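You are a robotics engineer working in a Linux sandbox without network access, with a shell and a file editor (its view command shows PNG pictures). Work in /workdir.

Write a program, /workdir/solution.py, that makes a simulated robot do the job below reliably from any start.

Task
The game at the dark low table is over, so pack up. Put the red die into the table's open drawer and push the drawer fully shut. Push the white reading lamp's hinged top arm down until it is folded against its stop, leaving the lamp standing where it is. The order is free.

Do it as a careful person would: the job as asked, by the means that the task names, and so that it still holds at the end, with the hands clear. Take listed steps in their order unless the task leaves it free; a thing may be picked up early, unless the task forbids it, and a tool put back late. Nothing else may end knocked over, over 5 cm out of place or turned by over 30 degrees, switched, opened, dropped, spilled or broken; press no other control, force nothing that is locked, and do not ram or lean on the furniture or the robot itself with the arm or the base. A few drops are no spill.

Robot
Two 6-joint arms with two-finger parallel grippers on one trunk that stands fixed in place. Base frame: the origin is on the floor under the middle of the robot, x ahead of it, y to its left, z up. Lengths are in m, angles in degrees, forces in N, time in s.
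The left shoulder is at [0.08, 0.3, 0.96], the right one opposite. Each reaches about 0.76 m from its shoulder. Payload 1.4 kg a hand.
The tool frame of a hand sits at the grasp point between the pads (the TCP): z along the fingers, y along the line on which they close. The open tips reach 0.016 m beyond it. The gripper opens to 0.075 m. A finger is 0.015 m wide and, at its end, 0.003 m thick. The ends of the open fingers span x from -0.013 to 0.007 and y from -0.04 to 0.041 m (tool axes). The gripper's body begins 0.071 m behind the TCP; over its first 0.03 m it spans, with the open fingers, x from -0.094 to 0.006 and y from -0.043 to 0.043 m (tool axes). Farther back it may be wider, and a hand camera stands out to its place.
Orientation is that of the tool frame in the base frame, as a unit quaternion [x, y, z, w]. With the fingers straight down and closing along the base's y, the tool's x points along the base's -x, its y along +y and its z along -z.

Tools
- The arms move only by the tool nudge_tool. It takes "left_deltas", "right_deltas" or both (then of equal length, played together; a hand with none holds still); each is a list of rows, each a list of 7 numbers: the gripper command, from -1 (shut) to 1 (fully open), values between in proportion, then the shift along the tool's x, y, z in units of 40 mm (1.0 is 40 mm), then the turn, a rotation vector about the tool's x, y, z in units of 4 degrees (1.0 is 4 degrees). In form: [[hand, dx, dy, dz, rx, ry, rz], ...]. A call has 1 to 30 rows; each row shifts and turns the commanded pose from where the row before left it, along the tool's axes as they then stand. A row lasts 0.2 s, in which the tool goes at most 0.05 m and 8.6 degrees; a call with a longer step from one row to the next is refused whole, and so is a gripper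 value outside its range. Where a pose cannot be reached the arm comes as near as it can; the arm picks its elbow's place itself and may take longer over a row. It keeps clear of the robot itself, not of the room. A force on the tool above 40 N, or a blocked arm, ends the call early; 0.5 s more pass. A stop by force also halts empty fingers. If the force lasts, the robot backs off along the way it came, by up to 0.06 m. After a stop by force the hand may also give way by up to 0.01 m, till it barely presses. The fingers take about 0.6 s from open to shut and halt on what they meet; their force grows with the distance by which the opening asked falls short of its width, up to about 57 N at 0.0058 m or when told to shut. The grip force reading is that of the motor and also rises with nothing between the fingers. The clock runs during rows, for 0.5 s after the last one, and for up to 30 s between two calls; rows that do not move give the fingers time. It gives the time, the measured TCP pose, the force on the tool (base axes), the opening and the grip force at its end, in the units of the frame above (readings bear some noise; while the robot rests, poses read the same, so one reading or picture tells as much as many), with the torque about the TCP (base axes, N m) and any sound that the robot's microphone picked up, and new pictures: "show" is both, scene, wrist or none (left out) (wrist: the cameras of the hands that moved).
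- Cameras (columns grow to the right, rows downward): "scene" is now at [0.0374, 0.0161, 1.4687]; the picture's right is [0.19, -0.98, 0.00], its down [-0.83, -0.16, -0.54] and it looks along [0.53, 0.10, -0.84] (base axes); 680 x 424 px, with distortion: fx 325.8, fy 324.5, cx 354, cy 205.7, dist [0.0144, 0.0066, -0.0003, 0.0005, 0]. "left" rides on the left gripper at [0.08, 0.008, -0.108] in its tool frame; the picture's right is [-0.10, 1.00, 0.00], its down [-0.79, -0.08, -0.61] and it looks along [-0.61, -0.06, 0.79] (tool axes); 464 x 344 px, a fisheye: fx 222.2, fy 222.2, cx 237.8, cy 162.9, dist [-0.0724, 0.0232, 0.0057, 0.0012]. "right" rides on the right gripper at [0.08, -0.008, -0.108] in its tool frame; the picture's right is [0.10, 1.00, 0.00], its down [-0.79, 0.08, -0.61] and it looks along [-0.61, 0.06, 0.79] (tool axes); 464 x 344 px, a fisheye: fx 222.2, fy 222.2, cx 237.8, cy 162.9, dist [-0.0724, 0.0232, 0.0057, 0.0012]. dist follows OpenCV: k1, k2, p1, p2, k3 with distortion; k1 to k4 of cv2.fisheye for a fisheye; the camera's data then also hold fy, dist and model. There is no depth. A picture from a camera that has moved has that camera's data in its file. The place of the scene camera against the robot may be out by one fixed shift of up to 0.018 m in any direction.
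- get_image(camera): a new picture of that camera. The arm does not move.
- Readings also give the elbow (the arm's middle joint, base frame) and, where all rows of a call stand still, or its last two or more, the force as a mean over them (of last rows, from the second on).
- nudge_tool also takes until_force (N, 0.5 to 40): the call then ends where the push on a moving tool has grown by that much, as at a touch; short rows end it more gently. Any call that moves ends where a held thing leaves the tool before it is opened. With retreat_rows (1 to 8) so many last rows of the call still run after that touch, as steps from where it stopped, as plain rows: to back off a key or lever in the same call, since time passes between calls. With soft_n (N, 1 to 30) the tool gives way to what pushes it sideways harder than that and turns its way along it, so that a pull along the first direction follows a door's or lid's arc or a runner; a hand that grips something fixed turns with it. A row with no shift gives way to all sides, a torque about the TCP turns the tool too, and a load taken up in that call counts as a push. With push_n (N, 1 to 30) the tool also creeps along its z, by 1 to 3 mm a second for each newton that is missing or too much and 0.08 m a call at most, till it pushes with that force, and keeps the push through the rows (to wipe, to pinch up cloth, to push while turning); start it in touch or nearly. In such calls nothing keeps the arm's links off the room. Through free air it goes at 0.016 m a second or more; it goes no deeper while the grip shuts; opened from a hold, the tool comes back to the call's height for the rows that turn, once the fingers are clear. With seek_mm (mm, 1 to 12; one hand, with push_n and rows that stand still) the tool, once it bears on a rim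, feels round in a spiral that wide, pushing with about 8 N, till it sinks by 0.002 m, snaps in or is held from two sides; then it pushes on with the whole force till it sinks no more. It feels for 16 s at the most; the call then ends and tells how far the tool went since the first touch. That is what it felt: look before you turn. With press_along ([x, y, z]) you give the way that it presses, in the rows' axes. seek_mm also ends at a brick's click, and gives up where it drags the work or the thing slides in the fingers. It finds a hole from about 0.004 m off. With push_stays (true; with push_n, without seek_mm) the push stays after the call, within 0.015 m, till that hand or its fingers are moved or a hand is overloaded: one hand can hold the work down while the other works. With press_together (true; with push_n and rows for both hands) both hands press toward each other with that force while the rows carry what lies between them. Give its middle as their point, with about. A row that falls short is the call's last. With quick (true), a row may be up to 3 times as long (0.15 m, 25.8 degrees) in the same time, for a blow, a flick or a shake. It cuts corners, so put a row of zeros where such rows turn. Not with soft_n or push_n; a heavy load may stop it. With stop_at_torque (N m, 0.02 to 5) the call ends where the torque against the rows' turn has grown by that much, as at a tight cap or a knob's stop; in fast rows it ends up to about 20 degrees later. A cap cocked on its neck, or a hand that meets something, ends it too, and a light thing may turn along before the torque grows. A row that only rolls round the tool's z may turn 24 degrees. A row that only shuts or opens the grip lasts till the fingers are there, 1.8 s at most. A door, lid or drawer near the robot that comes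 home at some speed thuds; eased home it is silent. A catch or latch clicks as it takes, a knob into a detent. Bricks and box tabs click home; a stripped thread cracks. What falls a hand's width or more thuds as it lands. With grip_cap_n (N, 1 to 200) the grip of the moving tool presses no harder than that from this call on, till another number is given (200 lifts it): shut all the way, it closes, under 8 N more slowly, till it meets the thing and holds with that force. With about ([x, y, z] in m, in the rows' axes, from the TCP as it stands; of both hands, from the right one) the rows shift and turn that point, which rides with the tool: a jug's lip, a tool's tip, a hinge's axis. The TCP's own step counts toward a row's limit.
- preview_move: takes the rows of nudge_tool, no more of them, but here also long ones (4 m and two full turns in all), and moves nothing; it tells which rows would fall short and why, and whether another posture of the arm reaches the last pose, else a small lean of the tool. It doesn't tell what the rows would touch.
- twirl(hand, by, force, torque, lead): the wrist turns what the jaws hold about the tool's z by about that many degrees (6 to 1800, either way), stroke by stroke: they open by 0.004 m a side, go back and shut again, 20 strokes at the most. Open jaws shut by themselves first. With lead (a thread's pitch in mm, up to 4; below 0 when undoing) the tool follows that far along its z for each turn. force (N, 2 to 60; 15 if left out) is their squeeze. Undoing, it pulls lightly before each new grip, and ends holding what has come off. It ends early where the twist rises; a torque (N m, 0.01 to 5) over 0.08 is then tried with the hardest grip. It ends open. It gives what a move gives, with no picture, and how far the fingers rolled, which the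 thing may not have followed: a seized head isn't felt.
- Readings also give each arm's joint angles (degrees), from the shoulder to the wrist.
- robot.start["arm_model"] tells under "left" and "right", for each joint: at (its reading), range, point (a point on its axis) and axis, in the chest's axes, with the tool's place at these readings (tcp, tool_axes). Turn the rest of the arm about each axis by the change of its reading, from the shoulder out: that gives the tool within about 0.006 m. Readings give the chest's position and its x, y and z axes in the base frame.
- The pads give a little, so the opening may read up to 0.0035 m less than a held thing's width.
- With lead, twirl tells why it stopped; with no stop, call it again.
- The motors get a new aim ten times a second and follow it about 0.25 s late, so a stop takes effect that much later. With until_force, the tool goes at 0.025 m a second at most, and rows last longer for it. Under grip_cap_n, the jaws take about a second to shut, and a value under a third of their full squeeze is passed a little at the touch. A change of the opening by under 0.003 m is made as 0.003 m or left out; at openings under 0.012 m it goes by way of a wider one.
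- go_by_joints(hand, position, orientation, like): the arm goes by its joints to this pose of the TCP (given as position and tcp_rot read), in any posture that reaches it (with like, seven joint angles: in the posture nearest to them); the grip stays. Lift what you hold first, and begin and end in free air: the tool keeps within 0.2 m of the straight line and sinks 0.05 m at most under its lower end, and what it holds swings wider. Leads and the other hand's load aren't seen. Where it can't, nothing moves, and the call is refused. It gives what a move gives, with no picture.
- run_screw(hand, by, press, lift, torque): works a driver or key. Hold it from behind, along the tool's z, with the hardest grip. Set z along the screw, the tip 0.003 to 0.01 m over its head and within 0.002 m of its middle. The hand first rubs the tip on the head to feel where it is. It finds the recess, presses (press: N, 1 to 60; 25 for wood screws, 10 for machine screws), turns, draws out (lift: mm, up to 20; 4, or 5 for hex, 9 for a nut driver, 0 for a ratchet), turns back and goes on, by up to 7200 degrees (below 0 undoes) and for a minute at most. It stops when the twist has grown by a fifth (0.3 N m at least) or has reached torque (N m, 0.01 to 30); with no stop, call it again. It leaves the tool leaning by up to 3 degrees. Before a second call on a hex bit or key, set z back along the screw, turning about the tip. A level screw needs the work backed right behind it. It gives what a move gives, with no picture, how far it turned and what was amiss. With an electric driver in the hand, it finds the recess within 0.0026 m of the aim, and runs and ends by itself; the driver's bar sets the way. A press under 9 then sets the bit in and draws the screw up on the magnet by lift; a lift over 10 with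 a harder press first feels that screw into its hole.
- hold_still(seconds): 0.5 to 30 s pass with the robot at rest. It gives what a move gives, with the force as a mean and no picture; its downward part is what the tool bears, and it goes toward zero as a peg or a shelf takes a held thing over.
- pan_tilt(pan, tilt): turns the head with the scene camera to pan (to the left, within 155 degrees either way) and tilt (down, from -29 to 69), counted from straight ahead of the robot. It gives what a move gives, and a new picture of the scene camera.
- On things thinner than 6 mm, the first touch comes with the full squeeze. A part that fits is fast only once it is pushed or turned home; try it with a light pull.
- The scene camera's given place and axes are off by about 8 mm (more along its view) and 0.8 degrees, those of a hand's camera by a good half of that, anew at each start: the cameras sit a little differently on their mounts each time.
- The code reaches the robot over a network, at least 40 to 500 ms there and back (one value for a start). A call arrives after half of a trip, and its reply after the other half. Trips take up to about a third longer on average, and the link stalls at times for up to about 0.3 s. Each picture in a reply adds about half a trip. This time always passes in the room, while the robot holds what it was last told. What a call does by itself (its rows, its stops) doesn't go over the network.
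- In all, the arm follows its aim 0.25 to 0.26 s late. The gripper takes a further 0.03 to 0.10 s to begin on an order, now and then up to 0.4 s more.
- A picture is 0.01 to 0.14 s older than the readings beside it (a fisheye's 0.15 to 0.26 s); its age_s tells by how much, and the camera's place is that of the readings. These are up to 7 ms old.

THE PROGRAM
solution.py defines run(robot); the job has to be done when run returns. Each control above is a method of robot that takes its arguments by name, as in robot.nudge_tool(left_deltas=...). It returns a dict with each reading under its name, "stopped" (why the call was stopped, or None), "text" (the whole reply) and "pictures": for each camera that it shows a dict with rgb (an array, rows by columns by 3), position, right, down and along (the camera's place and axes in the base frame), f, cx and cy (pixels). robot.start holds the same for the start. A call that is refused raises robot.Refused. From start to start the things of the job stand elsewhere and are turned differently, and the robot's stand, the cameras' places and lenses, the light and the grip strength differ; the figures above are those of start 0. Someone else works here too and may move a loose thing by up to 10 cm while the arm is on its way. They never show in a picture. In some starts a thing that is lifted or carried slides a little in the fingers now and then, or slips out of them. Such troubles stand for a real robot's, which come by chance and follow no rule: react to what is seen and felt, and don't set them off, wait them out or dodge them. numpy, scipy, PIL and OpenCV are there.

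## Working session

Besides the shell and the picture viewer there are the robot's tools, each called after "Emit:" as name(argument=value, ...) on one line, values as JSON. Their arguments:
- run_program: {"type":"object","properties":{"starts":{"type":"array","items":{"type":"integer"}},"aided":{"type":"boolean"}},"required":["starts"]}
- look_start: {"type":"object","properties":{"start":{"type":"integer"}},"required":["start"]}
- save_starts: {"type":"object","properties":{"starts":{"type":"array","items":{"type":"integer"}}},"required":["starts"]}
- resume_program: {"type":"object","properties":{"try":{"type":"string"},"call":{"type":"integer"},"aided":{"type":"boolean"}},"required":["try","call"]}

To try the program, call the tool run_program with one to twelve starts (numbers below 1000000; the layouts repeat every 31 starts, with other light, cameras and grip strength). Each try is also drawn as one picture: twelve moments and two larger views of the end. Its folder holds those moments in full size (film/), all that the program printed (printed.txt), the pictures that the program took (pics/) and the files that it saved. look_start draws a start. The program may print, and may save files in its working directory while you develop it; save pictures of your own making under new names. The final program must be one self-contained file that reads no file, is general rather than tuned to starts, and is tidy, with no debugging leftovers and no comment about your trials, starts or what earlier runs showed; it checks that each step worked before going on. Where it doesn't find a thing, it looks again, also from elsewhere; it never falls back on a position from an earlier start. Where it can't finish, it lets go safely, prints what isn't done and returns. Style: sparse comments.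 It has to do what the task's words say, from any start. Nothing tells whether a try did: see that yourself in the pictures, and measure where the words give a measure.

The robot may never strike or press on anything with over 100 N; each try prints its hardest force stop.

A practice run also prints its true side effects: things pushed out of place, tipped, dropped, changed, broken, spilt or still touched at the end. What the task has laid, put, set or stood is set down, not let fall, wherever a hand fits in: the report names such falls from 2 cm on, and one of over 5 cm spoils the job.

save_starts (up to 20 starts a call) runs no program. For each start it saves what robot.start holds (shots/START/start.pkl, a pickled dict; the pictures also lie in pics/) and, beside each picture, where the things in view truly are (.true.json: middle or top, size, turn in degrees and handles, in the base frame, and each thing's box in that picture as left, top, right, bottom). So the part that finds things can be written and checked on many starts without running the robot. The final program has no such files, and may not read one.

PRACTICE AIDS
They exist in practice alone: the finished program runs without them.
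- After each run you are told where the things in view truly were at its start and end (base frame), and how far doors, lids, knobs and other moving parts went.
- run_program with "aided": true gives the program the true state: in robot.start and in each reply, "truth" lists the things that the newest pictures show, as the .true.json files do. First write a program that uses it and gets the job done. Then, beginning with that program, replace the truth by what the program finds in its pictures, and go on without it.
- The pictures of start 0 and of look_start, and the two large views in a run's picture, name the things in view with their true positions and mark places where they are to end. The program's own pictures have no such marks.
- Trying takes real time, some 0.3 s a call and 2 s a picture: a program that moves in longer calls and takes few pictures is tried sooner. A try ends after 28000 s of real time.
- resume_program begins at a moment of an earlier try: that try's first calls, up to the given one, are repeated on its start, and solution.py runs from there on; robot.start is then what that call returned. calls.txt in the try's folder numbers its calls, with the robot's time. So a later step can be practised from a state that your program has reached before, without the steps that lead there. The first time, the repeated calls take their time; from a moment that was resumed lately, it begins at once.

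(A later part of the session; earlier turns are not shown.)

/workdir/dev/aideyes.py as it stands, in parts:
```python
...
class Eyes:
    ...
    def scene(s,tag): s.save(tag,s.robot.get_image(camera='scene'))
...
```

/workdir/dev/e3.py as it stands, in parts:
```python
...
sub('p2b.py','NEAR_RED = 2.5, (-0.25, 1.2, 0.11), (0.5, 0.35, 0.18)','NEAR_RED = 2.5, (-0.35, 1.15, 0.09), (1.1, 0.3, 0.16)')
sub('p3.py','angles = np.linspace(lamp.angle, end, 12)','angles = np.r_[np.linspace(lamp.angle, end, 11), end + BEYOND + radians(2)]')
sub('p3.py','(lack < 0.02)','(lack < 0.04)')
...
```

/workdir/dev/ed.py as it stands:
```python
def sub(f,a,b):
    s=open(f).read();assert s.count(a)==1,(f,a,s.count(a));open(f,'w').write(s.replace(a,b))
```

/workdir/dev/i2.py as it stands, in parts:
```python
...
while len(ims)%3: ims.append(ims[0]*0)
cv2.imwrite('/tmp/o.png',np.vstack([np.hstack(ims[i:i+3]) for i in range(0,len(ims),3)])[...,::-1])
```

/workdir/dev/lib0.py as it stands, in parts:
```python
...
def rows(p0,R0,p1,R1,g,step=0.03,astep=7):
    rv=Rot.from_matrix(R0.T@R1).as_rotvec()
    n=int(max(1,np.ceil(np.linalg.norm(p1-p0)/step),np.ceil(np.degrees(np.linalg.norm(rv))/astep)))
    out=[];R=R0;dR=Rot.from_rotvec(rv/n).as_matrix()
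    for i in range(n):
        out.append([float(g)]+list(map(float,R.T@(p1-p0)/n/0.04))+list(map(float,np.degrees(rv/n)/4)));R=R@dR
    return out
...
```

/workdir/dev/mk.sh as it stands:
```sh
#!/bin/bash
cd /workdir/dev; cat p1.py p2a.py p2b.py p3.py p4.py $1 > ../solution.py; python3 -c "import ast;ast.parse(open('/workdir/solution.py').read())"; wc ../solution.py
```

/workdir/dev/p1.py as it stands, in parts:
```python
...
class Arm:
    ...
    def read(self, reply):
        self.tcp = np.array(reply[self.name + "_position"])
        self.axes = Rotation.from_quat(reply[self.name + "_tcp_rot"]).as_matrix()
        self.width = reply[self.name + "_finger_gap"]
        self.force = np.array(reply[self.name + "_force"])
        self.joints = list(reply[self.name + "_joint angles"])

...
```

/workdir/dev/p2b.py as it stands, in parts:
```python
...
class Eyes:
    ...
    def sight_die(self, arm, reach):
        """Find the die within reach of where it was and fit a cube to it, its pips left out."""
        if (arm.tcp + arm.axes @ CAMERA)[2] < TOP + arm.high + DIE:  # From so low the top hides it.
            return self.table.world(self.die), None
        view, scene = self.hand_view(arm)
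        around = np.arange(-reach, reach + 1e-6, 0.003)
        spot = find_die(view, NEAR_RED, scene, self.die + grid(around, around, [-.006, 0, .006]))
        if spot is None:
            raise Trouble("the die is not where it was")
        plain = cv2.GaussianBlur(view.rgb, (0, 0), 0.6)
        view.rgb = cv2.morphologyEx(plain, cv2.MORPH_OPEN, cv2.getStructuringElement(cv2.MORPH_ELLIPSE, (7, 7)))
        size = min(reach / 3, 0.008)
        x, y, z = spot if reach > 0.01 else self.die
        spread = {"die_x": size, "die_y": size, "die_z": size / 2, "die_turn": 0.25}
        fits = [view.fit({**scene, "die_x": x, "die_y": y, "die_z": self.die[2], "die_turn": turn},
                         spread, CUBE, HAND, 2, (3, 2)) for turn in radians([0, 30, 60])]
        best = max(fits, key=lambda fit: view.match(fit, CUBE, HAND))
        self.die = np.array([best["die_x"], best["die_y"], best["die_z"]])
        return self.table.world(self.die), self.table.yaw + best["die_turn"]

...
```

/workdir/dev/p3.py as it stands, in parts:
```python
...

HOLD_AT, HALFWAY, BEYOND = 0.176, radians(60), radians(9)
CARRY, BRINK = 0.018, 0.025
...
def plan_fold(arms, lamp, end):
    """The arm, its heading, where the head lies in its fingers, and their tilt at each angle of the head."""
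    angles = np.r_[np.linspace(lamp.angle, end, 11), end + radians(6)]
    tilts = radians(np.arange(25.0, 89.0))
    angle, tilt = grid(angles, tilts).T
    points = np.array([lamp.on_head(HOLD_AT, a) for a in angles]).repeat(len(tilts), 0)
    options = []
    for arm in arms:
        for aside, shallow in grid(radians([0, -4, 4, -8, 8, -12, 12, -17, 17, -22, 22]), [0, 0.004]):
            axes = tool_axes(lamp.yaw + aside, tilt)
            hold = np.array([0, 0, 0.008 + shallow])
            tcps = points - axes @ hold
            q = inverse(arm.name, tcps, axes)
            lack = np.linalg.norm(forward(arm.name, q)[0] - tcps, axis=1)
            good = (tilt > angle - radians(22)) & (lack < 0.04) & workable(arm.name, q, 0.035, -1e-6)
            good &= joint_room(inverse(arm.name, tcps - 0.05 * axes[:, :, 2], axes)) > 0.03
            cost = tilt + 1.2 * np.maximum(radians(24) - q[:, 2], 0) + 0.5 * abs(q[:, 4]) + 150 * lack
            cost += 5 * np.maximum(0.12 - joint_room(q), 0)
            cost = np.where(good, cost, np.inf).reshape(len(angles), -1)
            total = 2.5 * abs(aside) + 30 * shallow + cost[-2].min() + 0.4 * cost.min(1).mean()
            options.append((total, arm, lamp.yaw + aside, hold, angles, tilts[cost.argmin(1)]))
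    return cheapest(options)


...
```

```bash
cd /workdir/dev; python3 - <<'E'
from ed import sub
sub('p3.py','end + radians(6)]','end + BEYOND + radians(2)]')
sub('p3.py','0.176, radians(60), radians(9)','0.176, radians(60), radians(4)')
sub('hooks.py','\nONLY=1','\nONLY=0')
sub('p2b.py','x, y, z = spot if reach','x, y, _ = spot if reach')
E
cat hooks_d.py; ./mk.sh; cd ..; awk 'length>120{print FILENAME": "FNR}' solution.py; python3 -m pyflakes solution.py 2>&1 | head; grep -nE "open\(|pickle|truth|print\(" solution.py; grep -n '#' solution.py
```

```text
_m2=Arm.move
def _move2(s,*a,**k):
    f=sys._getframe(1)
    if f.f_code.co_name!='turn_head' or f.f_locals['now']<radians(80): return _m(s,*a,**k)
    L=f.f_locals;l=L['lamp'];end='BLOCK';R=s.robot._r;o=R.nudge_tool;txt=[]
    def nt(**kw):
        r=o(**kw);txt.append(r['text'][:330]);return r
    s.robot.nudge_tool=nt
    try: _m(s,*a,**k);end=''
    finally:
        del s.robot.nudge_tool
        q=inverse(s.name,a[0],a[1])[0];out='now %.1f cmd %s %s\n'%(np.degrees(L['now']),np.degrees(q).round().tolist(),end)
        for i in range(2):
            out+='   q %s J %s r %d lag %d F %s'%(np.degrees(inverse(s.name,s.tcp,s.axes)[0]).round().tolist(),np.round(s.joints).astype(int).tolist(),1000*np.linalg.norm(s.tcp+s.axes@L['hold']-l.pivot),1000*np.linalg.norm(a[0]-s.tcp),s.force.round().tolist())
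            r=R.get_image(camera='scene');s.robot._up(r);T=_truth()
            out+=' true %.1f %s\n'%(np.degrees(T[1].angle),_mm(T[0].local(np.array(_S['T']['reading lamp head']['pivot']))-[.184,-.1,PIVOT]))
            s.read(R.hold_still(seconds=.5))
        _S['w']=_S.get('w',0)+1
        cv2.imwrite('w%02d.png'%_S['w'],R.get_image(camera=s.name)['pictures'][s.name]['rgb'][::-1,::-1,::-1])
        open('diag.txt','a').write(out);open('txt.txt','a').write(str(txt)+'\n')
Arm.move=_move2
def run(robot):
    j=Job(_R(robot));j.prepare();j.keep_at(j.fold_lamp,j.lamp_folded,2)
 1217  7480 59875 ../solution.py
python3.13: No module named pyflakes
1083:        print("The die left the fingers in the drawer, but it is out of sight there.")
1200:                print("Interrupted:", trouble)
1209:        print("Nothing is done:", trouble)
1217:    print("Not done: " + "; ".join(undone) if undone else "Done.")
49:# ---- The robot. A posture is (swing, upper arm's elevation, elbow, wrist pitch, wrist yaw, roll).
197:        self.high = 0.006  # By how much the fingers' height reads too high.
301:# ---- The things. The table's frame has its origin under the middle of the top's front edge and x into the table.
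366:# ---- Fitting the outlines of solids to a picture
570:# ---- Finding the things
592:# Colours: blur, shade and the shade's spread.
599:# By how much the unknowns may be off.
754:        if (arm.tcp + arm.axes @ CAMERA)[2] < TOP + arm.high + DIE:  # From so low the top hides it.
784:# ---- Plans
788:RELAYED, STRAINED = 5, 10  # What a change of hands and a posture near the limits cost.
791:# Views for a hand's camera in the table's frame: near, highest and lowest point, and slant.
943:# ---- The job
1025:        if start < HALFWAY + radians(12):  # A steeper head shows poorly from here.
```

Emit:
run_program(starts=[200,201,202,203,204,205,206,207,208,209,210,211])

```text
start 200: the program ran to its end; ended at 238 s after 177 calls; force stops 0; side effects: none; picture: runs/050_start200/film.png
truly, at the start (base frame, m): dice middle [0.687, -0.092, 0.763], turned -17.0 degrees; inside of the low table drawer top [0.621, -0.199, 0.673], turned -135.0 degrees; low table drawer middle [0.598, -0.176, 0.683], slid to 0.12 (shut 0.0, open 0.22); reading lamp head middle [0.578, -0.298, 1.047], turned to -0.0 degrees (shut -86.0, open 0.0); reading lamp key middle [0.617, -0.291, 0.776], slid to -0.0 (shut 0.0, open 0.001); reading lamp middle [0.62, -0.34, 0.905], turned -135.0 degrees; coaster middle [0.628, -0.122, 0.676], turned -135.0 degrees
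truly, at the end (base frame, m): low table drawer middle [0.682, -0.261, 0.683], slid to 0.0 (shut 0.0, open 0.22); reading lamp head middle [0.634, -0.356, 0.962], turned to -86.0 degrees (shut -86.0, open 0.0)
truly, parts that move: low table drawer slides from 0 (shut) to 220 (open) mm: 120 at the start, -0 to 120 on the way, 0 at the end; reading lamp head turns from -86 (shut) to 0 (open) degrees: -0 at the start, -86 to -0 on the way, -86 at the end; reading lamp key slides from 0 (shut) to 1 (open) mm: -0 at the start, -0 to -0 on the way, -0 at the end
Done.

start 201: the program ran to its end; ended at 270 s after 188 calls; force stops 0; side effects: none; picture: runs/050_start201/film.png
truly, at the start (base frame, m): dice middle [0.597, -0.229, 0.763], turned 130.0 degrees; inside of the low table drawer top [0.479, -0.199, 0.673], turned -135.0 degrees; low table drawer middle [0.456, -0.176, 0.683], slid to 0.12 (shut 0.0, open 0.22); reading lamp head middle [0.436, -0.298, 1.047], turned to -0.0 degrees (shut -86.0, open 0.0); reading lamp middle [0.478, -0.34, 0.905], turned -135.0 degrees; bolster middle [0.464, -0.661, 0.582]; reading lamp key middle [0.476, -0.291, 0.776], slid to -0.0 (shut 0.0, open 0.001)
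truly, at the end (base frame, m): low table drawer middle [0.541, -0.261, 0.683], slid to 0.0 (shut 0.0, open 0.22); reading lamp head middle [0.492, -0.355, 0.962], turned to -86.0 degrees (shut -86.0, open 0.0); reading lamp middle [0.478, -0.341, 0.905], turned -133.0 degrees; reading lamp key middle [0.474, -0.293, 0.776], slid to -0.0 (shut 0.0, open 0.001)
truly, parts that move: low table drawer slides from 0 (shut) to 220 (open) mm: 120 at the start, -0 to 120 on the way, 0 at the end; reading lamp head turns from -86 (shut) to 0 (open) degrees: -0 at the start, -86 to -0 on the way, -86 at the end; reading lamp key slides from 0 (shut) to 1 (open) mm: -0 at the start, -0 to -0 on the way, -0 at the end
Interrupted: the die is not where it was
Done.

start 202: the program ran to its end; ended at 252 s after 177 calls; force stops 0; side effects: none; picture: runs/050_start202/film.png
truly, at the start (base frame, m): dice middle [0.581, 0.112, 0.763], turned -60.0 degrees; inside of the low table drawer top [0.553, 0.055, 0.673], turned -45.0 degrees; low table drawer middle [0.53, 0.032, 0.683], slid to 0.12 (shut 0.0, open 0.22); reading lamp head middle [0.651, 0.012, 1.047], turned to -0.0 degrees (shut -86.0, open 0.0); coaster middle [0.475, 0.062, 0.676], turned -45.0 degrees; reading lamp key middle [0.645, 0.052, 0.776], slid to -0.0 (shut 0.0, open 0.001); reading lamp middle [0.693, 0.054, 0.905], turned -45.0 degrees; low table middle [0.778, 0.28, 0.632], turned -45.0 degrees
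truly, at the end (base frame, m): dice middle [0.607, 0.055, 0.681], turned -47.0 degrees; low table drawer middle [0.615, 0.117, 0.683], slid to 0.0 (shut 0.0, open 0.22); reading lamp head middle [0.709, 0.068, 0.962], turned to -86.0 degrees (shut -86.0, open 0.0)
truly, parts that move: low table drawer slides from 0 (shut) to 220 (open) mm: 120 at the start, -0 to 120 on the way, 0 at the end; reading lamp head turns from -86 (shut) to 0 (open) degrees: -0 at the start, -86 to -0 on the way, -86 at the end; reading lamp key slides from 0 (shut) to 1 (open) mm: -0 at the start, -0 to -0 on the way, -0 at the end
Done.

start 203: the program ran to its end; ended at 266 s after 186 calls; force stops 0; side effects: none; picture: runs/050_start203/film.png
truly, at the start (base frame, m): dice middle [0.653, 0.074, 0.763], turned -60.0 degrees; inside of the low table drawer top [0.55, -0.058, 0.673], turned -135.0 degrees; low table drawer middle [0.527, -0.035, 0.683], slid to 0.12 (shut 0.0, open 0.22); reading lamp head middle [0.507, -0.156, 1.047], turned to -0.0 degrees (shut -86.0, open 0.0); reading lamp middle [0.549, -0.198, 0.905], turned -135.0 degrees; reading lamp key middle [0.547, -0.15, 0.776], slid to -0.0 (shut 0.0, open 0.001); coaster middle [0.557, 0.02, 0.676], turned -135.0 degrees; bolster middle [0.535, -0.52, 0.582]; low table middle [0.775, -0.283, 0.632], turned -135.0 degrees
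truly, at the end (base frame, m): dice middle [0.55, -0.12, 0.681], turned -46.0 degrees; low table drawer middle [0.612, -0.12, 0.683], slid to 0.0 (shut 0.0, open 0.22); reading lamp head middle [0.564, -0.212, 0.962], turned to -86.0 degrees (shut -86.0, open 0.0)
truly, parts that move: low table drawer slides from 0 (shut) to 220 (open) mm: 120 at the start, -0 to 120 on the way, 0 at the end; reading lamp head turns from -86 (shut) to 0 (open) degrees: -0 at the start, -86 to -0 on the way, -86 at the end; reading lamp key slides from 0 (shut) to 1 (open) mm: -0 at the start, -0 to -0 on the way, -0 at the end
Done.

start 204: the program ran to its end; ended at 242 s after 176 calls; force stops 0; side effects: none; picture: runs/050_start204/film.png
truly, at the start (base frame, m): dice middle [0.441, 0.185, 0.763], turned 50.0 degrees; inside of the low table drawer top [0.553, -0.016, 0.673], turned -45.0 degrees; low table drawer middle [0.53, -0.039, 0.683], slid to 0.12 (shut 0.0, open 0.22); reading lamp head middle [0.651, -0.059, 1.047], turned to -0.0 degrees (shut -86.0, open 0.0); coaster middle [0.475, -0.008, 0.676], turned -45.0 degrees; reading lamp key middle [0.645, -0.019, 0.776], slid to -0.0 (shut 0.0, open 0.001); cushion middle [0.472, 0.559, 0.564]; low table middle [0.778, 0.21, 0.632], turned -45.0 degrees; reading lamp middle [0.693, -0.017, 0.905], turned -45.0 degrees
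truly, at the end (base frame, m): dice middle [0.604, -0.025, 0.681], turned 47.0 degrees; low table drawer middle [0.615, 0.046, 0.683], slid to 0.0 (shut 0.0, open 0.22); reading lamp head middle [0.708, -0.003, 0.962], turned to -86.0 degrees (shut -86.0, open 0.0)
truly, parts that move: low table drawer slides from 0 (shut) to 220 (open) mm: 120 at the start, -0 to 120 on the way, 0 at the end; reading lamp head turns from -86 (shut) to 0 (open) degrees: -0 at the start, -86 to -0 on the way, -86 at the end; reading lamp key slides from 0 (shut) to 1 (open) mm: -0 at the start, -0 to -0 on the way, -0 at the end
Done.

start 205: the program ran to its end; ended at 351 s after 228 calls; force stops 0; side effects: none; picture: runs/050_start205/film.png
truly, at the start (base frame, m): dice middle [0.531, 0.207, 0.763], turned 83.0 degrees; inside of the low table drawer top [0.624, -0.016, 0.673], turned -45.0 degrees; low table drawer middle [0.6, -0.039, 0.683], slid to 0.12 (shut 0.0, open 0.22); reading lamp head middle [0.722, -0.059, 1.047], turned to -0.0 degrees (shut -86.0, open 0.0); coaster middle [0.546, -0.008, 0.676], turned -45.0 degrees; cushion middle [0.543, 0.559, 0.564]; reading lamp key middle [0.716, -0.019, 0.776], slid to -0.0 (shut 0.0, open 0.001)
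truly, at the end (base frame, m): dice middle [0.678, -0.018, 0.681], turned 47.0 degrees; low table drawer middle [0.685, 0.046, 0.683], slid to 0.0 (shut 0.0, open 0.22); reading lamp head middle [0.774, -0.002, 0.962], turned to -86.0 degrees (shut -86.0, open 0.0)
truly, parts that move: low table drawer slides from 0 (shut) to 220 (open) mm: 120 at the start, -0 to 120 on the way, 0 at the end; reading lamp head turns from -86 (shut) to 0 (open) degrees: -0 at the start, -86 to -0 on the way, -86 at the end; reading lamp key slides from 0 (shut) to 1 (open) mm: -0 at the start, -0 to -0 on the way, -0 at the end
Interrupted: the die is not where it was
Done.

start 206: the program ran to its end; ended at 279 s after 193 calls; force stops 0; side effects: none; picture: runs/050_start206/film.png
truly, at the start (base frame, m): dice middle [0.606, 0.064, 0.763], turned -96.0 degrees; inside of the low table drawer top [0.55, -0.058, 0.673], turned -135.0 degrees; low table drawer middle [0.527, -0.035, 0.683], slid to 0.12 (shut 0.0, open 0.22); reading lamp head middle [0.507, -0.156, 1.047], turned to -0.0 degrees (shut -86.0, open 0.0); reading lamp middle [0.549, -0.198, 0.905], turned -135.0 degrees; reading lamp key middle [0.547, -0.15, 0.776], slid to -0.0 (shut 0.0, open 0.001); coaster middle [0.557, 0.02, 0.676], turned -135.0 degrees; bolster middle [0.535, -0.52, 0.582]; low table middle [0.775, -0.283, 0.632], turned -135.0 degrees
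truly, at the end (base frame, m): dice middle [0.547, -0.113, 0.681], turned -133.0 degrees; low table drawer middle [0.612, -0.12, 0.683], slid to 0.0 (shut 0.0, open 0.22); reading lamp head middle [0.563, -0.212, 0.962], turned to -85.7 degrees (shut -86.0, open 0.0)
truly, parts that move: low table drawer slides from 0 (shut) to 220 (open) mm: 120 at the start, -0 to 120 on the way, 0 at the end; reading lamp head turns from -86 (shut) to 0 (open) degrees: -0 at the start, -86 to -0 on the way, -85.7 at the end; reading lamp key slides from 0 (shut) to 1 (open) mm: -0 at the start, -0 to -0 on the way, -0 at the end
Done.

start 207: the program ran to its end; ended at 360 s after 198 calls; force stops 0; side effects: none; picture: runs/050_start207/film.png
truly, at the start (base frame, m): dice middle [0.558, -0.07, 0.763], turned -38.0 degrees; inside of the low table drawer top [0.479, -0.129, 0.673], turned -135.0 degrees; low table drawer middle [0.456, -0.105, 0.683], slid to 0.12 (shut 0.0, open 0.22); reading lamp head middle [0.436, -0.227, 1.047], turned to -0.0 degrees (shut -86.0, open 0.0); reading lamp middle [0.478, -0.269, 0.905], turned -135.0 degrees; reading lamp key middle [0.476, -0.221, 0.776], slid to -0.0 (shut 0.0, open 0.001); coaster middle [0.486, -0.051, 0.676], turned -135.0 degrees; low table middle [0.705, -0.354, 0.632], turned -135.0 degrees; bolster middle [0.464, -0.59, 0.582]
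truly, at the end (base frame, m): dice middle [0.475, -0.181, 0.681], turned -135.0 degrees; low table drawer middle [0.541, -0.19, 0.683], slid to 0.0 (shut 0.0, open 0.22); reading lamp head middle [0.492, -0.283, 0.962], turned to -85.9 degrees (shut -86.0, open 0.0); reading lamp middle [0.478, -0.268, 0.905], turned -136.0 degrees
truly, parts that move: low table drawer slides from 0 (shut) to 220 (open) mm: 120 at the start, -0 to 120 on the way, 0 at the end; reading lamp head turns from -86 (shut) to 0 (open) degrees: -0 at the start, -86 to -0 on the way, -85.9 at the end; reading lamp key slides from 0 (shut) to 1 (open) mm: -0 at the start, -0 to -0 on the way, -0 at the end
Interrupted: the die is not where it was
Done.

start 208: the program ran to its end; ended at 275 s after 169 calls; force stops 0; side effects: none; picture: runs/050_start208/film.png
truly, at the start (base frame, m): dice middle [0.619, -0.047, 0.763], turned -79.0 degrees; low table drawer middle [0.6, -0.18, 0.683], slid to 0.12 (shut 0.0, open 0.22); reading lamp head middle [0.722, -0.2, 1.047], turned to -0.0 degrees (shut -86.0, open 0.0); coaster middle [0.546, -0.15, 0.676], turned -45.0 degrees; reading lamp key middle [0.716, -0.16, 0.776], slid to -0.0 (shut 0.0, open 0.001); cushion middle [0.543, 0.417, 0.564]; reading lamp middle [0.764, -0.158, 0.905], turned -45.0 degrees
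truly, at the end (base frame, m): low table drawer middle [0.685, -0.095, 0.683], slid to 0.0 (shut 0.0, open 0.22); reading lamp head middle [0.778, -0.143, 0.962], turned to -86.0 degrees (shut -86.0, open 0.0)
truly, parts that move: low table drawer slides from 0 (shut) to 220 (open) mm: 120 at the start, -0 to 120 on the way, 0 at the end; reading lamp head turns from -86 (shut) to 0 (open) degrees: -0 at the start, -86 to -0 on the way, -86 at the end; reading lamp key slides from 0 (shut) to 1 (open) mm: -0 at the start, -0 to -0 on the way, -0 at the end
Done.

start 209: the program ran to its end; ended at 254 s after 180 calls; force stops 0; side effects: none; picture: runs/050_start209/film.png
truly, at the start (base frame, m): dice middle [0.566, 0.192, 0.763], turned -7.0 degrees; inside of the low table drawer top [0.553, 0.055, 0.673], turned -45.0 degrees; low table drawer middle [0.53, 0.032, 0.683], slid to 0.12 (shut 0.0, open 0.22); reading lamp head middle [0.651, 0.012, 1.047], turned to -0.0 degrees (shut -86.0, open 0.0); coaster middle [0.475, 0.062, 0.676], turned -45.0 degrees; reading lamp key middle [0.645, 0.052, 0.776], slid to -0.0 (shut 0.0, open 0.001); reading lamp middle [0.693, 0.054, 0.905], turned -45.0 degrees; low table middle [0.778, 0.28, 0.632], turned -45.0 degrees
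truly, at the end (base frame, m): dice middle [0.608, 0.052, 0.681], turned 39.0 degrees; low table drawer middle [0.615, 0.117, 0.683], slid to 0.0 (shut 0.0, open 0.22); reading lamp head middle [0.709, 0.068, 0.962], turned to -86.0 degrees (shut -86.0, open 0.0)
truly, parts that move: low table drawer slides from 0 (shut) to 220 (open) mm: 120 at the start, -0 to 120 on the way, 0 at the end; reading lamp head turns from -86 (shut) to 0 (open) degrees: -0 at the start, -86 to -0 on the way, -86 at the end; reading lamp key slides from 0 (shut) to 1 (open) mm: -0 at the start, -0 to -0 on the way, -0 at the end
Done.

start 210: the program ran to its end; ended at 243 s after 176 calls; force stops 0; side effects: none; picture: runs/050_start210/film.png
truly, at the start (base frame, m): dice middle [0.578, 0.275, 0.763], turned 84.0 degrees; inside of the low table drawer top [0.553, 0.055, 0.673], turned -45.0 degrees; low table drawer middle [0.53, 0.032, 0.683], slid to 0.12 (shut 0.0, open 0.22); reading lamp head middle [0.651, 0.012, 1.047], turned to -0.0 degrees (shut -86.0, open 0.0); coaster middle [0.475, 0.062, 0.676], turned -45.0 degrees; reading lamp key middle [0.645, 0.052, 0.776], slid to -0.0 (shut 0.0, open 0.001); reading lamp middle [0.693, 0.054, 0.905], turned -45.0 degrees; low table middle [0.778, 0.28, 0.632], turned -45.0 degrees
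truly, at the end (base frame, m): dice middle [0.609, 0.051, 0.681], turned 132.0 degrees; low table drawer middle [0.615, 0.117, 0.683], slid to 0.0 (shut 0.0, open 0.22); reading lamp head middle [0.707, 0.067, 0.962], turned to -85.9 degrees (shut -86.0, open 0.0)
truly, parts that move: low table drawer slides from 0 (shut) to 220 (open) mm: 120 at the start, -0 to 120 on the way, 0 at the end; reading lamp head turns from -86 (shut) to 0 (open) degrees: -0 at the start, -86 to -0 on the way, -85.9 at the end; reading lamp key slides from 0 (shut) to 1 (open) mm: -0 at the start, -0 to -0 on the way, -0 at the end
Done.

start 211: the program ran to its end; ended at 235 s after 169 calls; force stops 0; side effects: none; picture: runs/050_start211/film.png
truly, at the start (base frame, m): dice middle [0.505, 0.038, 0.763], turned 47.0 degrees; inside of the low table drawer top [0.553, 0.055, 0.673], turned -45.0 degrees; low table drawer middle [0.53, 0.032, 0.683], slid to 0.12 (shut 0.0, open 0.22); reading lamp head middle [0.651, 0.012, 1.047], turned to -0.0 degrees (shut -86.0, open 0.0); coaster middle [0.475, 0.062, 0.676], turned -45.0 degrees; reading lamp key middle [0.645, 0.052, 0.776], slid to -0.0 (shut 0.0, open 0.001); reading lamp middle [0.693, 0.054, 0.905], turned -45.0 degrees; low table middle [0.778, 0.28, 0.632], turned -45.0 degrees
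truly, at the end (base frame, m): low table drawer middle [0.615, 0.117, 0.683], slid to 0.0 (shut 0.0, open 0.22); reading lamp head middle [0.708, 0.067, 0.962], turned to -86.0 degrees (shut -86.0, open 0.0)
truly, parts that move: low table drawer slides from 0 (shut) to 220 (open) mm: 120 at the start, -0 to 120 on the way, 0 at the end; reading lamp head turns from -86 (shut) to 0 (open) degrees: -0 at the start, -86 to -0 on the way, -86 at the end; reading lamp key slides from 0 (shut) to 1 (open) mm: -0 at the start, -0 to -0 on the way, -0 at the end
Done.
```

```bash
cd /workdir; ls runs/050_start200 runs/050_start200/pics | tr '\n' ' '; cat > dev/j1.py <<'E'
import sys,glob,cv2,numpy as np,json
exec(open('/workdir/dev/lib.py').read())
run=sys.argv[1];rows=[]
for s in sys.argv[2:]:
    fs=sorted(glob.glob('/workdir/runs/%s_start%s/pics/*scene.png'%(run,s)))
    ims=[cv2.imread(f) for f in (fs[-4],fs[-1])]
    ims=[cv2.resize(np.uint8(255*(i[90:400,170:540]/255.)**.7),None,fx=1.1,fy=1.1) for i in ims]
    for i,f in zip(ims,(fs[-4],fs[-1])): cv2.putText(i,s+' '+f.split('/')[-1][:3],(5,20),0,.6,(0,255,255),2)
    rows.append(np.vstack(ims))
cv2.imwrite('/tmp/o.png',np.hstack(rows))
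E
python3 dev/j1.py 050 200 201 208 211
```

```text
runs/050_start200: calls.txt film film.png pics printed.txt solution.py  runs/050_start200/pics: 000_left.json 000_left.png 000_right.json 000_right.png 000_scene.json 000_scene.png 006_left.json 006_left.png 012_right.json 012_right.png 013_scene.json 013_scene.png 014_scene.json 014_scene.png 015_scene.json 015_scene.png 016_scene.json 016_scene.png 020_right.json 020_right.png 024_right.json 024_right.png 065_scene.json 065_scene.png 069_right.json 069_right.png 100_scene.json 100_scene.png 101_scene.json 101_scene.png 102_scene.json 102_scene.png 106_right.json 106_right.png 111_right.json 111_right.png 117_right.json 117_right.png 120_right.json 120_right.png 134_right.json 134_right.png 167_scene.json 167_scene.png 168_scene.json 168_scene.png 206_scene.json 206_scene.png 207_scene.json 207_scene.png 
```

View /tmp/o.png

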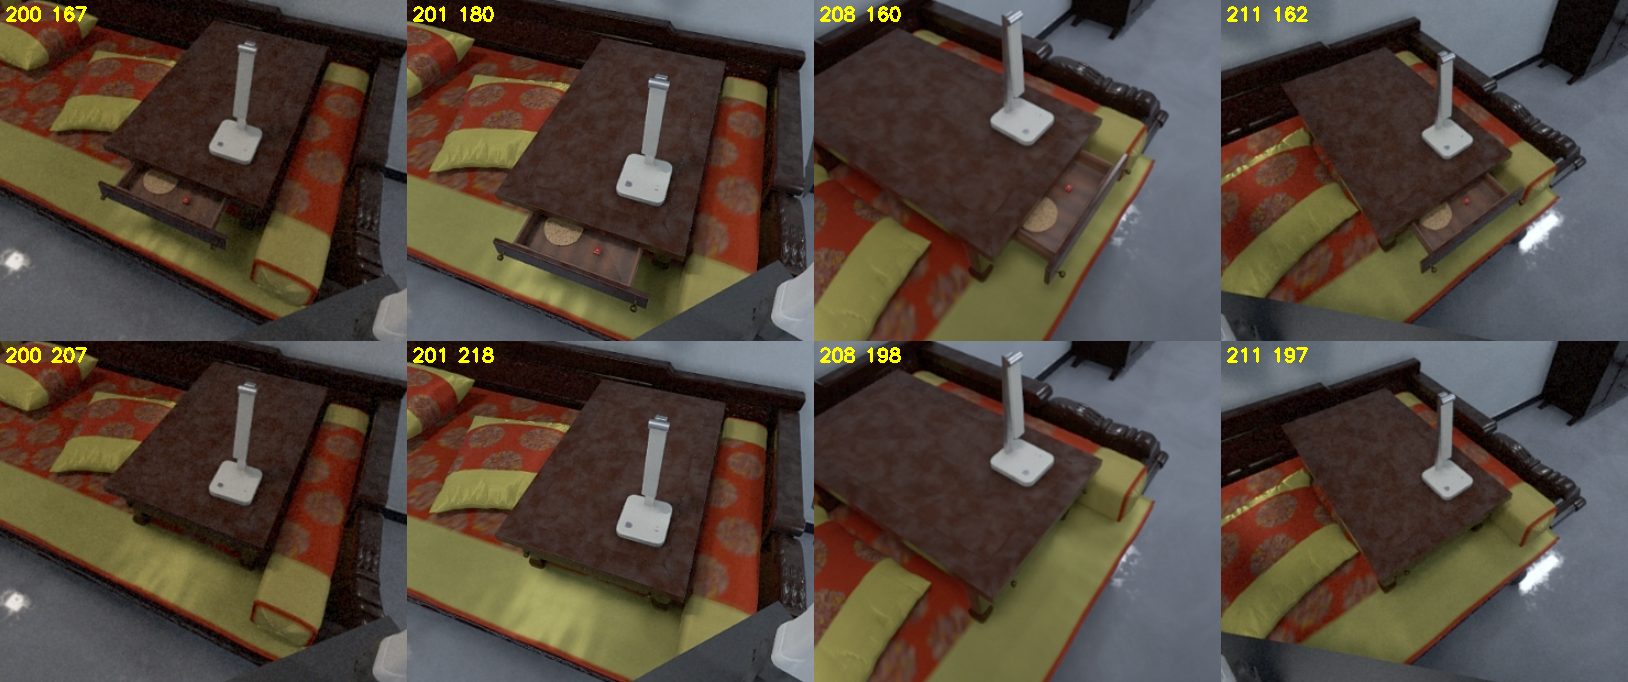

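Emit:
run_program(starts=[212,213,214,215,216,217,218,219,220,221])

```text
start 212: the program ran to its end; ended at 236 s after 179 calls; force stops 0; side effects: none; picture: runs/051_start212/film.png
truly, at the start (base frame, m): dice middle [0.585, -0.056, 0.763], turned -54.0 degrees; low table drawer middle [0.447, -0.202, 0.683], slid to 0.12 (shut 0.0, open 0.22); reading lamp head middle [0.519, -0.302, 1.047], turned to -0.0 degrees (shut -86.0, open 0.0); reading lamp key middle [0.542, -0.269, 0.776], slid to -0.0 (shut 0.0, open 0.001); coaster middle [0.43, -0.142, 0.676], turned -90.0 degrees; reading lamp middle [0.578, -0.302, 0.905], turned -90.0 degrees; low table middle [0.798, -0.202, 0.632], turned -90.0 degrees
truly, at the end (base frame, m): low table drawer middle [0.567, -0.202, 0.683], slid to 0.0 (shut 0.0, open 0.22); reading lamp head middle [0.601, -0.303, 0.962], turned to -85.9 degrees (shut -86.0, open 0.0)
truly, parts that move: low table drawer slides from 0 (shut) to 220 (open) mm: 120 at the start, -0 to 120 on the way, 0 at the end; reading lamp head turns from -86 (shut) to 0 (open) degrees: -0 at the start, -86 to -0 on the way, -85.9 at the end; reading lamp key slides from 0 (shut) to 1 (open) mm: -0 at the start, -0 to -0 on the way, -0 at the end
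Done.

start 213: the program ran to its end; ended at 256 s after 180 calls; force stops 0; side effects: none; picture: runs/051_start213/film.png
truly, at the start (base frame, m): dice middle [0.634, -0.332, 0.763], turned 124.0 degrees; inside of the low table drawer top [0.55, -0.27, 0.673], turned -135.0 degrees; low table drawer middle [0.527, -0.247, 0.683], slid to 0.12 (shut 0.0, open 0.22); reading lamp head middle [0.507, -0.368, 1.047], turned to -0.0 degrees (shut -86.0, open 0.0); reading lamp middle [0.549, -0.41, 0.905], turned -135.0 degrees; reading lamp key middle [0.547, -0.362, 0.776], slid to -0.0 (shut 0.0, open 0.001)
truly, at the end (base frame, m): low table drawer middle [0.612, -0.332, 0.683], slid to 0.0 (shut 0.0, open 0.22); reading lamp head middle [0.563, -0.424, 0.962], turned to -86.0 degrees (shut -86.0, open 0.0); reading lamp middle [0.549, -0.41, 0.905], turned -135.0 degrees; reading lamp key middle [0.547, -0.362, 0.776], slid to -0.0 (shut 0.0, open 0.001)
truly, parts that move: low table drawer slides from 0 (shut) to 220 (open) mm: 120 at the start, -0 to 120 on the way, 0 at the end; reading lamp head turns from -86 (shut) to 0 (open) degrees: -0 at the start, -86 to -0 on the way, -86 at the end; reading lamp key slides from 0 (shut) to 1 (open) mm: -0 at the start, -0 to -0 on the way, -0 at the end
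Done.

start 214: the program ran to its end; ended at 281 s after 201 calls; force stops 0; side effects: none; picture: runs/051_start214/film.png
truly, at the start (base frame, m): dice middle [0.65, -0.067, 0.763], turned -51.0 degrees; inside of the low table drawer top [0.479, -0.129, 0.673], turned -135.0 degrees; low table drawer middle [0.456, -0.105, 0.683], slid to 0.12 (shut 0.0, open 0.22); reading lamp head middle [0.436, -0.227, 1.047], turned to -0.0 degrees (shut -86.0, open 0.0); reading lamp middle [0.478, -0.269, 0.905], turned -135.0 degrees; reading lamp key middle [0.476, -0.221, 0.776], slid to -0.0 (shut 0.0, open 0.001); coaster middle [0.486, -0.051, 0.676], turned -135.0 degrees; low table middle [0.705, -0.354, 0.632], turned -135.0 degrees; bolster middle [0.464, -0.59, 0.582]
truly, at the end (base frame, m): dice middle [0.474, -0.185, 0.681], turned -136.0 degrees; low table drawer middle [0.541, -0.19, 0.683], slid to 0.0 (shut 0.0, open 0.22); reading lamp head middle [0.492, -0.282, 0.962], turned to -86.0 degrees (shut -86.0, open 0.0); reading lamp middle [0.479, -0.267, 0.905], turned -137.0 degrees; reading lamp key middle [0.478, -0.219, 0.776], slid to -0.0 (shut 0.0, open 0.001)
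truly, parts that move: low table drawer slides from 0 (shut) to 220 (open) mm: 120 at the start, -0 to 120 on the way, 0 at the end; reading lamp head turns from -86 (shut) to 0 (open) degrees: -0 at the start, -86 to -0 on the way, -86 at the end; reading lamp key slides from 0 (shut) to 1 (open) mm: -0 at the start, -0 to -0 on the way, -0 at the end
Done.

start 215: the program ran to its end; ended at 294 s after 182 calls; force stops 0; side effects: none; picture: runs/051_start215/film.png
truly, at the start (base frame, m): dice middle [0.603, 0.088, 0.763], turned 134.0 degrees; inside of the low table drawer top [0.553, 0.055, 0.673], turned -45.0 degrees; low table drawer middle [0.53, 0.032, 0.683], slid to 0.12 (shut 0.0, open 0.22); reading lamp head middle [0.651, 0.012, 1.047], turned to -0.0 degrees (shut -86.0, open 0.0); coaster middle [0.475, 0.062, 0.676], turned -45.0 degrees; reading lamp key middle [0.645, 0.052, 0.776], slid to -0.0 (shut 0.0, open 0.001); reading lamp middle [0.693, 0.054, 0.905], turned -45.0 degrees; low table middle [0.778, 0.28, 0.632], turned -45.0 degrees
truly, at the end (base frame, m): dice middle [0.606, 0.048, 0.681], turned -140.0 degrees; low table drawer middle [0.615, 0.117, 0.683], slid to 0.0 (shut 0.0, open 0.22); reading lamp head middle [0.708, 0.067, 0.962], turned to -86.0 degrees (shut -86.0, open 0.0)
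truly, parts that move: low table drawer slides from 0 (shut) to 220 (open) mm: 120 at the start, -0 to 120 on the way, 0 at the end; reading lamp head turns from -86 (shut) to 0 (open) degrees: -0 at the start, -86 to -0 on the way, -86 at the end; reading lamp key slides from 0 (shut) to 1 (open) mm: -0 at the start, -0 to -0 on the way, -0 at the end
Done.

start 216: the program ran to its end; ended at 303 s after 176 calls; force stops 0; side effects: none; picture: runs/051_start216/film.png
truly, at the start (base frame, m): dice middle [0.532, 0.018, 0.763], turned -15.0 degrees; inside of the low table drawer top [0.553, 0.055, 0.673], turned -45.0 degrees; low table drawer middle [0.53, 0.032, 0.683], slid to 0.12 (shut 0.0, open 0.22); reading lamp head middle [0.651, 0.012, 1.047], turned to -0.0 degrees (shut -86.0, open 0.0); coaster middle [0.475, 0.062, 0.676], turned -45.0 degrees; reading lamp key middle [0.645, 0.052, 0.776], slid to -0.0 (shut 0.0, open 0.001); reading lamp middle [0.693, 0.054, 0.905], turned -45.0 degrees; low table middle [0.778, 0.28, 0.632], turned -45.0 degrees
truly, at the end (base frame, m): low table drawer middle [0.615, 0.117, 0.683], slid to 0.0 (shut 0.0, open 0.22); reading lamp head middle [0.707, 0.068, 0.962], turned to -86.0 degrees (shut -86.0, open 0.0)
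truly, parts that move: low table drawer slides from 0 (shut) to 220 (open) mm: 120 at the start, -0 to 120 on the way, 0 at the end; reading lamp head turns from -86 (shut) to 0 (open) degrees: -0 at the start, -86 to -0 on the way, -86 at the end; reading lamp key slides from 0 (shut) to 1 (open) mm: -0 at the start, -0 to -0 on the way, -0 at the end
Done.

start 217: the program ran to its end; ended at 340 s after 241 calls; force stops 0; side effects: none; picture: runs/051_start217/film.png
truly, at the start (base frame, m): dice middle [0.554, 0.221, 0.763], turned 92.0 degrees; inside of the low table drawer top [0.624, -0.016, 0.673], turned -45.0 degrees; low table drawer middle [0.6, -0.039, 0.683], slid to 0.12 (shut 0.0, open 0.22); reading lamp head middle [0.722, -0.059, 1.047], turned to -0.0 degrees (shut -86.0, open 0.0); coaster middle [0.546, -0.008, 0.676], turned -45.0 degrees; cushion middle [0.543, 0.559, 0.564]; reading lamp key middle [0.716, -0.019, 0.776], slid to -0.0 (shut 0.0, open 0.001)
truly, at the end (base frame, m): dice middle [0.685, -0.014, 0.681], turned 133.0 degrees; low table drawer middle [0.685, 0.046, 0.683], slid to 0.0 (shut 0.0, open 0.22); reading lamp head middle [0.778, 0.001, 0.962], turned to -86.0 degrees (shut -86.0, open 0.0)
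truly, parts that move: low table drawer slides from 0 (shut) to 220 (open) mm: 120 at the start, -0 to 120 on the way, 0 at the end; reading lamp head turns from -86 (shut) to 0 (open) degrees: -0 at the start, -86 to -0 on the way, -86 at the end; reading lamp key slides from 0 (shut) to 1 (open) mm: -0 at the start, -0 to -0 on the way, -0 at the end
Done.

start 218: the program ran to its end; ended at 258 s after 175 calls; force stops 0; side effects: none; picture: runs/051_start218/film.png
truly, at the start (base frame, m): dice middle [0.45, 0.182, 0.763], turned 111.0 degrees; inside of the low table drawer top [0.553, 0.055, 0.673], turned -45.0 degrees; low table drawer middle [0.53, 0.032, 0.683], slid to 0.12 (shut 0.0, open 0.22); reading lamp head middle [0.651, 0.012, 1.047], turned to -0.0 degrees (shut -86.0, open 0.0); coaster middle [0.475, 0.062, 0.676], turned -45.0 degrees; reading lamp key middle [0.645, 0.052, 0.776], slid to -0.0 (shut 0.0, open 0.001); reading lamp middle [0.693, 0.054, 0.905], turned -45.0 degrees; low table middle [0.778, 0.28, 0.632], turned -45.0 degrees
truly, at the end (base frame, m): dice middle [0.608, 0.048, 0.681], turned -142.0 degrees; low table drawer middle [0.615, 0.117, 0.683], slid to 0.0 (shut 0.0, open 0.22); reading lamp head middle [0.71, 0.067, 0.962], turned to -86.0 degrees (shut -86.0, open 0.0)
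truly, parts that move: low table drawer slides from 0 (shut) to 220 (open) mm: 120 at the start, -0 to 120 on the way, 0 at the end; reading lamp head turns from -86 (shut) to 0 (open) degrees: -0 at the start, -86 to -0 on the way, -86 at the end; reading lamp key slides from 0 (shut) to 1 (open) mm: -0 at the start, -0 to -0 on the way, -0 at the end
Done.

start 219: the program ran to its end; ended at 259 s after 188 calls; force stops 0; side effects: none; picture: runs/051_start219/film.png
truly, at the start (base frame, m): dice middle [0.552, 0.124, 0.763], turned 3.0 degrees; inside of the low table drawer top [0.624, -0.016, 0.673], turned -45.0 degrees; low table drawer middle [0.6, -0.039, 0.683], slid to 0.12 (shut 0.0, open 0.22); reading lamp head middle [0.722, -0.059, 1.047], turned to -0.0 degrees (shut -86.0, open 0.0); coaster middle [0.546, -0.008, 0.676], turned -45.0 degrees; cushion middle [0.543, 0.559, 0.564]
truly, at the end (base frame, m): dice middle [0.678, -0.021, 0.681], turned 44.0 degrees; low table drawer middle [0.685, 0.046, 0.683], slid to 0.0 (shut 0.0, open 0.22); reading lamp head middle [0.778, 0.0, 0.962], turned to -85.7 degrees (shut -86.0, open 0.0)
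truly, parts that move: low table drawer slides from 0 (shut) to 220 (open) mm: 120 at the start, -0 to 120 on the way, 0 at the end; reading lamp head turns from -86 (shut) to 0 (open) degrees: -0 at the start, -85.7 to -0 on the way, -85.7 at the end; reading lamp key slides from 0 (shut) to 1 (open) mm: -0 at the start, -0 to -0 on the way, -0 at the end
Done.

start 220: the program ran to its end; ended at 246 s after 174 calls; force stops 0; side effects: none; picture: runs/051_start220/film.png
truly, at the start (base frame, m): dice middle [0.566, 0.064, 0.763], turned 168.0 degrees; inside of the low table drawer top [0.553, 0.055, 0.673], turned -45.0 degrees; low table drawer middle [0.53, 0.032, 0.683], slid to 0.12 (shut 0.0, open 0.22); reading lamp head middle [0.651, 0.012, 1.047], turned to -0.0 degrees (shut -86.0, open 0.0); coaster middle [0.475, 0.062, 0.676], turned -45.0 degrees; reading lamp key middle [0.645, 0.052, 0.776], slid to -0.0 (shut 0.0, open 0.001); reading lamp middle [0.693, 0.054, 0.905], turned -45.0 degrees; low table middle [0.778, 0.28, 0.632], turned -45.0 degrees
truly, at the end (base frame, m): low table drawer middle [0.615, 0.117, 0.683], slid to 0.0 (shut 0.0, open 0.22); reading lamp head middle [0.708, 0.068, 0.962], turned to -85.7 degrees (shut -86.0, open 0.0)
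truly, parts that move: low table drawer slides from 0 (shut) to 220 (open) mm: 120 at the start, -0 to 120 on the way, 0 at the end; reading lamp head turns from -86 (shut) to 0 (open) degrees: -0 at the start, -86 to -0 on the way, -85.7 at the end; reading lamp key slides from 0 (shut) to 1 (open) mm: -0 at the start, -0 to -0 on the way, -0 at the end
Done.

start 221: the program ran to its end; ended at 278 s after 181 calls; force stops 0; side effects: none; picture: runs/051_start221/film.png
truly, at the start (base frame, m): dice middle [0.568, 0.103, 0.763], turned 139.0 degrees; inside of the low table drawer top [0.553, 0.055, 0.673], turned -45.0 degrees; low table drawer middle [0.53, 0.032, 0.683], slid to 0.12 (shut 0.0, open 0.22); reading lamp head middle [0.651, 0.012, 1.047], turned to -0.0 degrees (shut -86.0, open 0.0); coaster middle [0.475, 0.062, 0.676], turned -45.0 degrees; reading lamp key middle [0.645, 0.052, 0.776], slid to -0.0 (shut 0.0, open 0.001); reading lamp middle [0.693, 0.054, 0.905], turned -45.0 degrees; low table middle [0.778, 0.28, 0.632], turned -45.0 degrees
truly, at the end (base frame, m): dice middle [0.609, 0.053, 0.681], turned -135.0 degrees; low table drawer middle [0.615, 0.117, 0.683], slid to 0.0 (shut 0.0, open 0.22); reading lamp head middle [0.709, 0.068, 0.962], turned to -86.0 degrees (shut -86.0, open 0.0)
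truly, parts that move: low table drawer slides from 0 (shut) to 220 (open) mm: 120 at the start, -0 to 120 on the way, 0 at the end; reading lamp head turns from -86 (shut) to 0 (open) degrees: -0 at the start, -86 to -0 on the way, -86 at the end; reading lamp key slides from 0 (shut) to 1 (open) mm: -0 at the start, -0 to -0 on the way, -0 at the end
Done.
```

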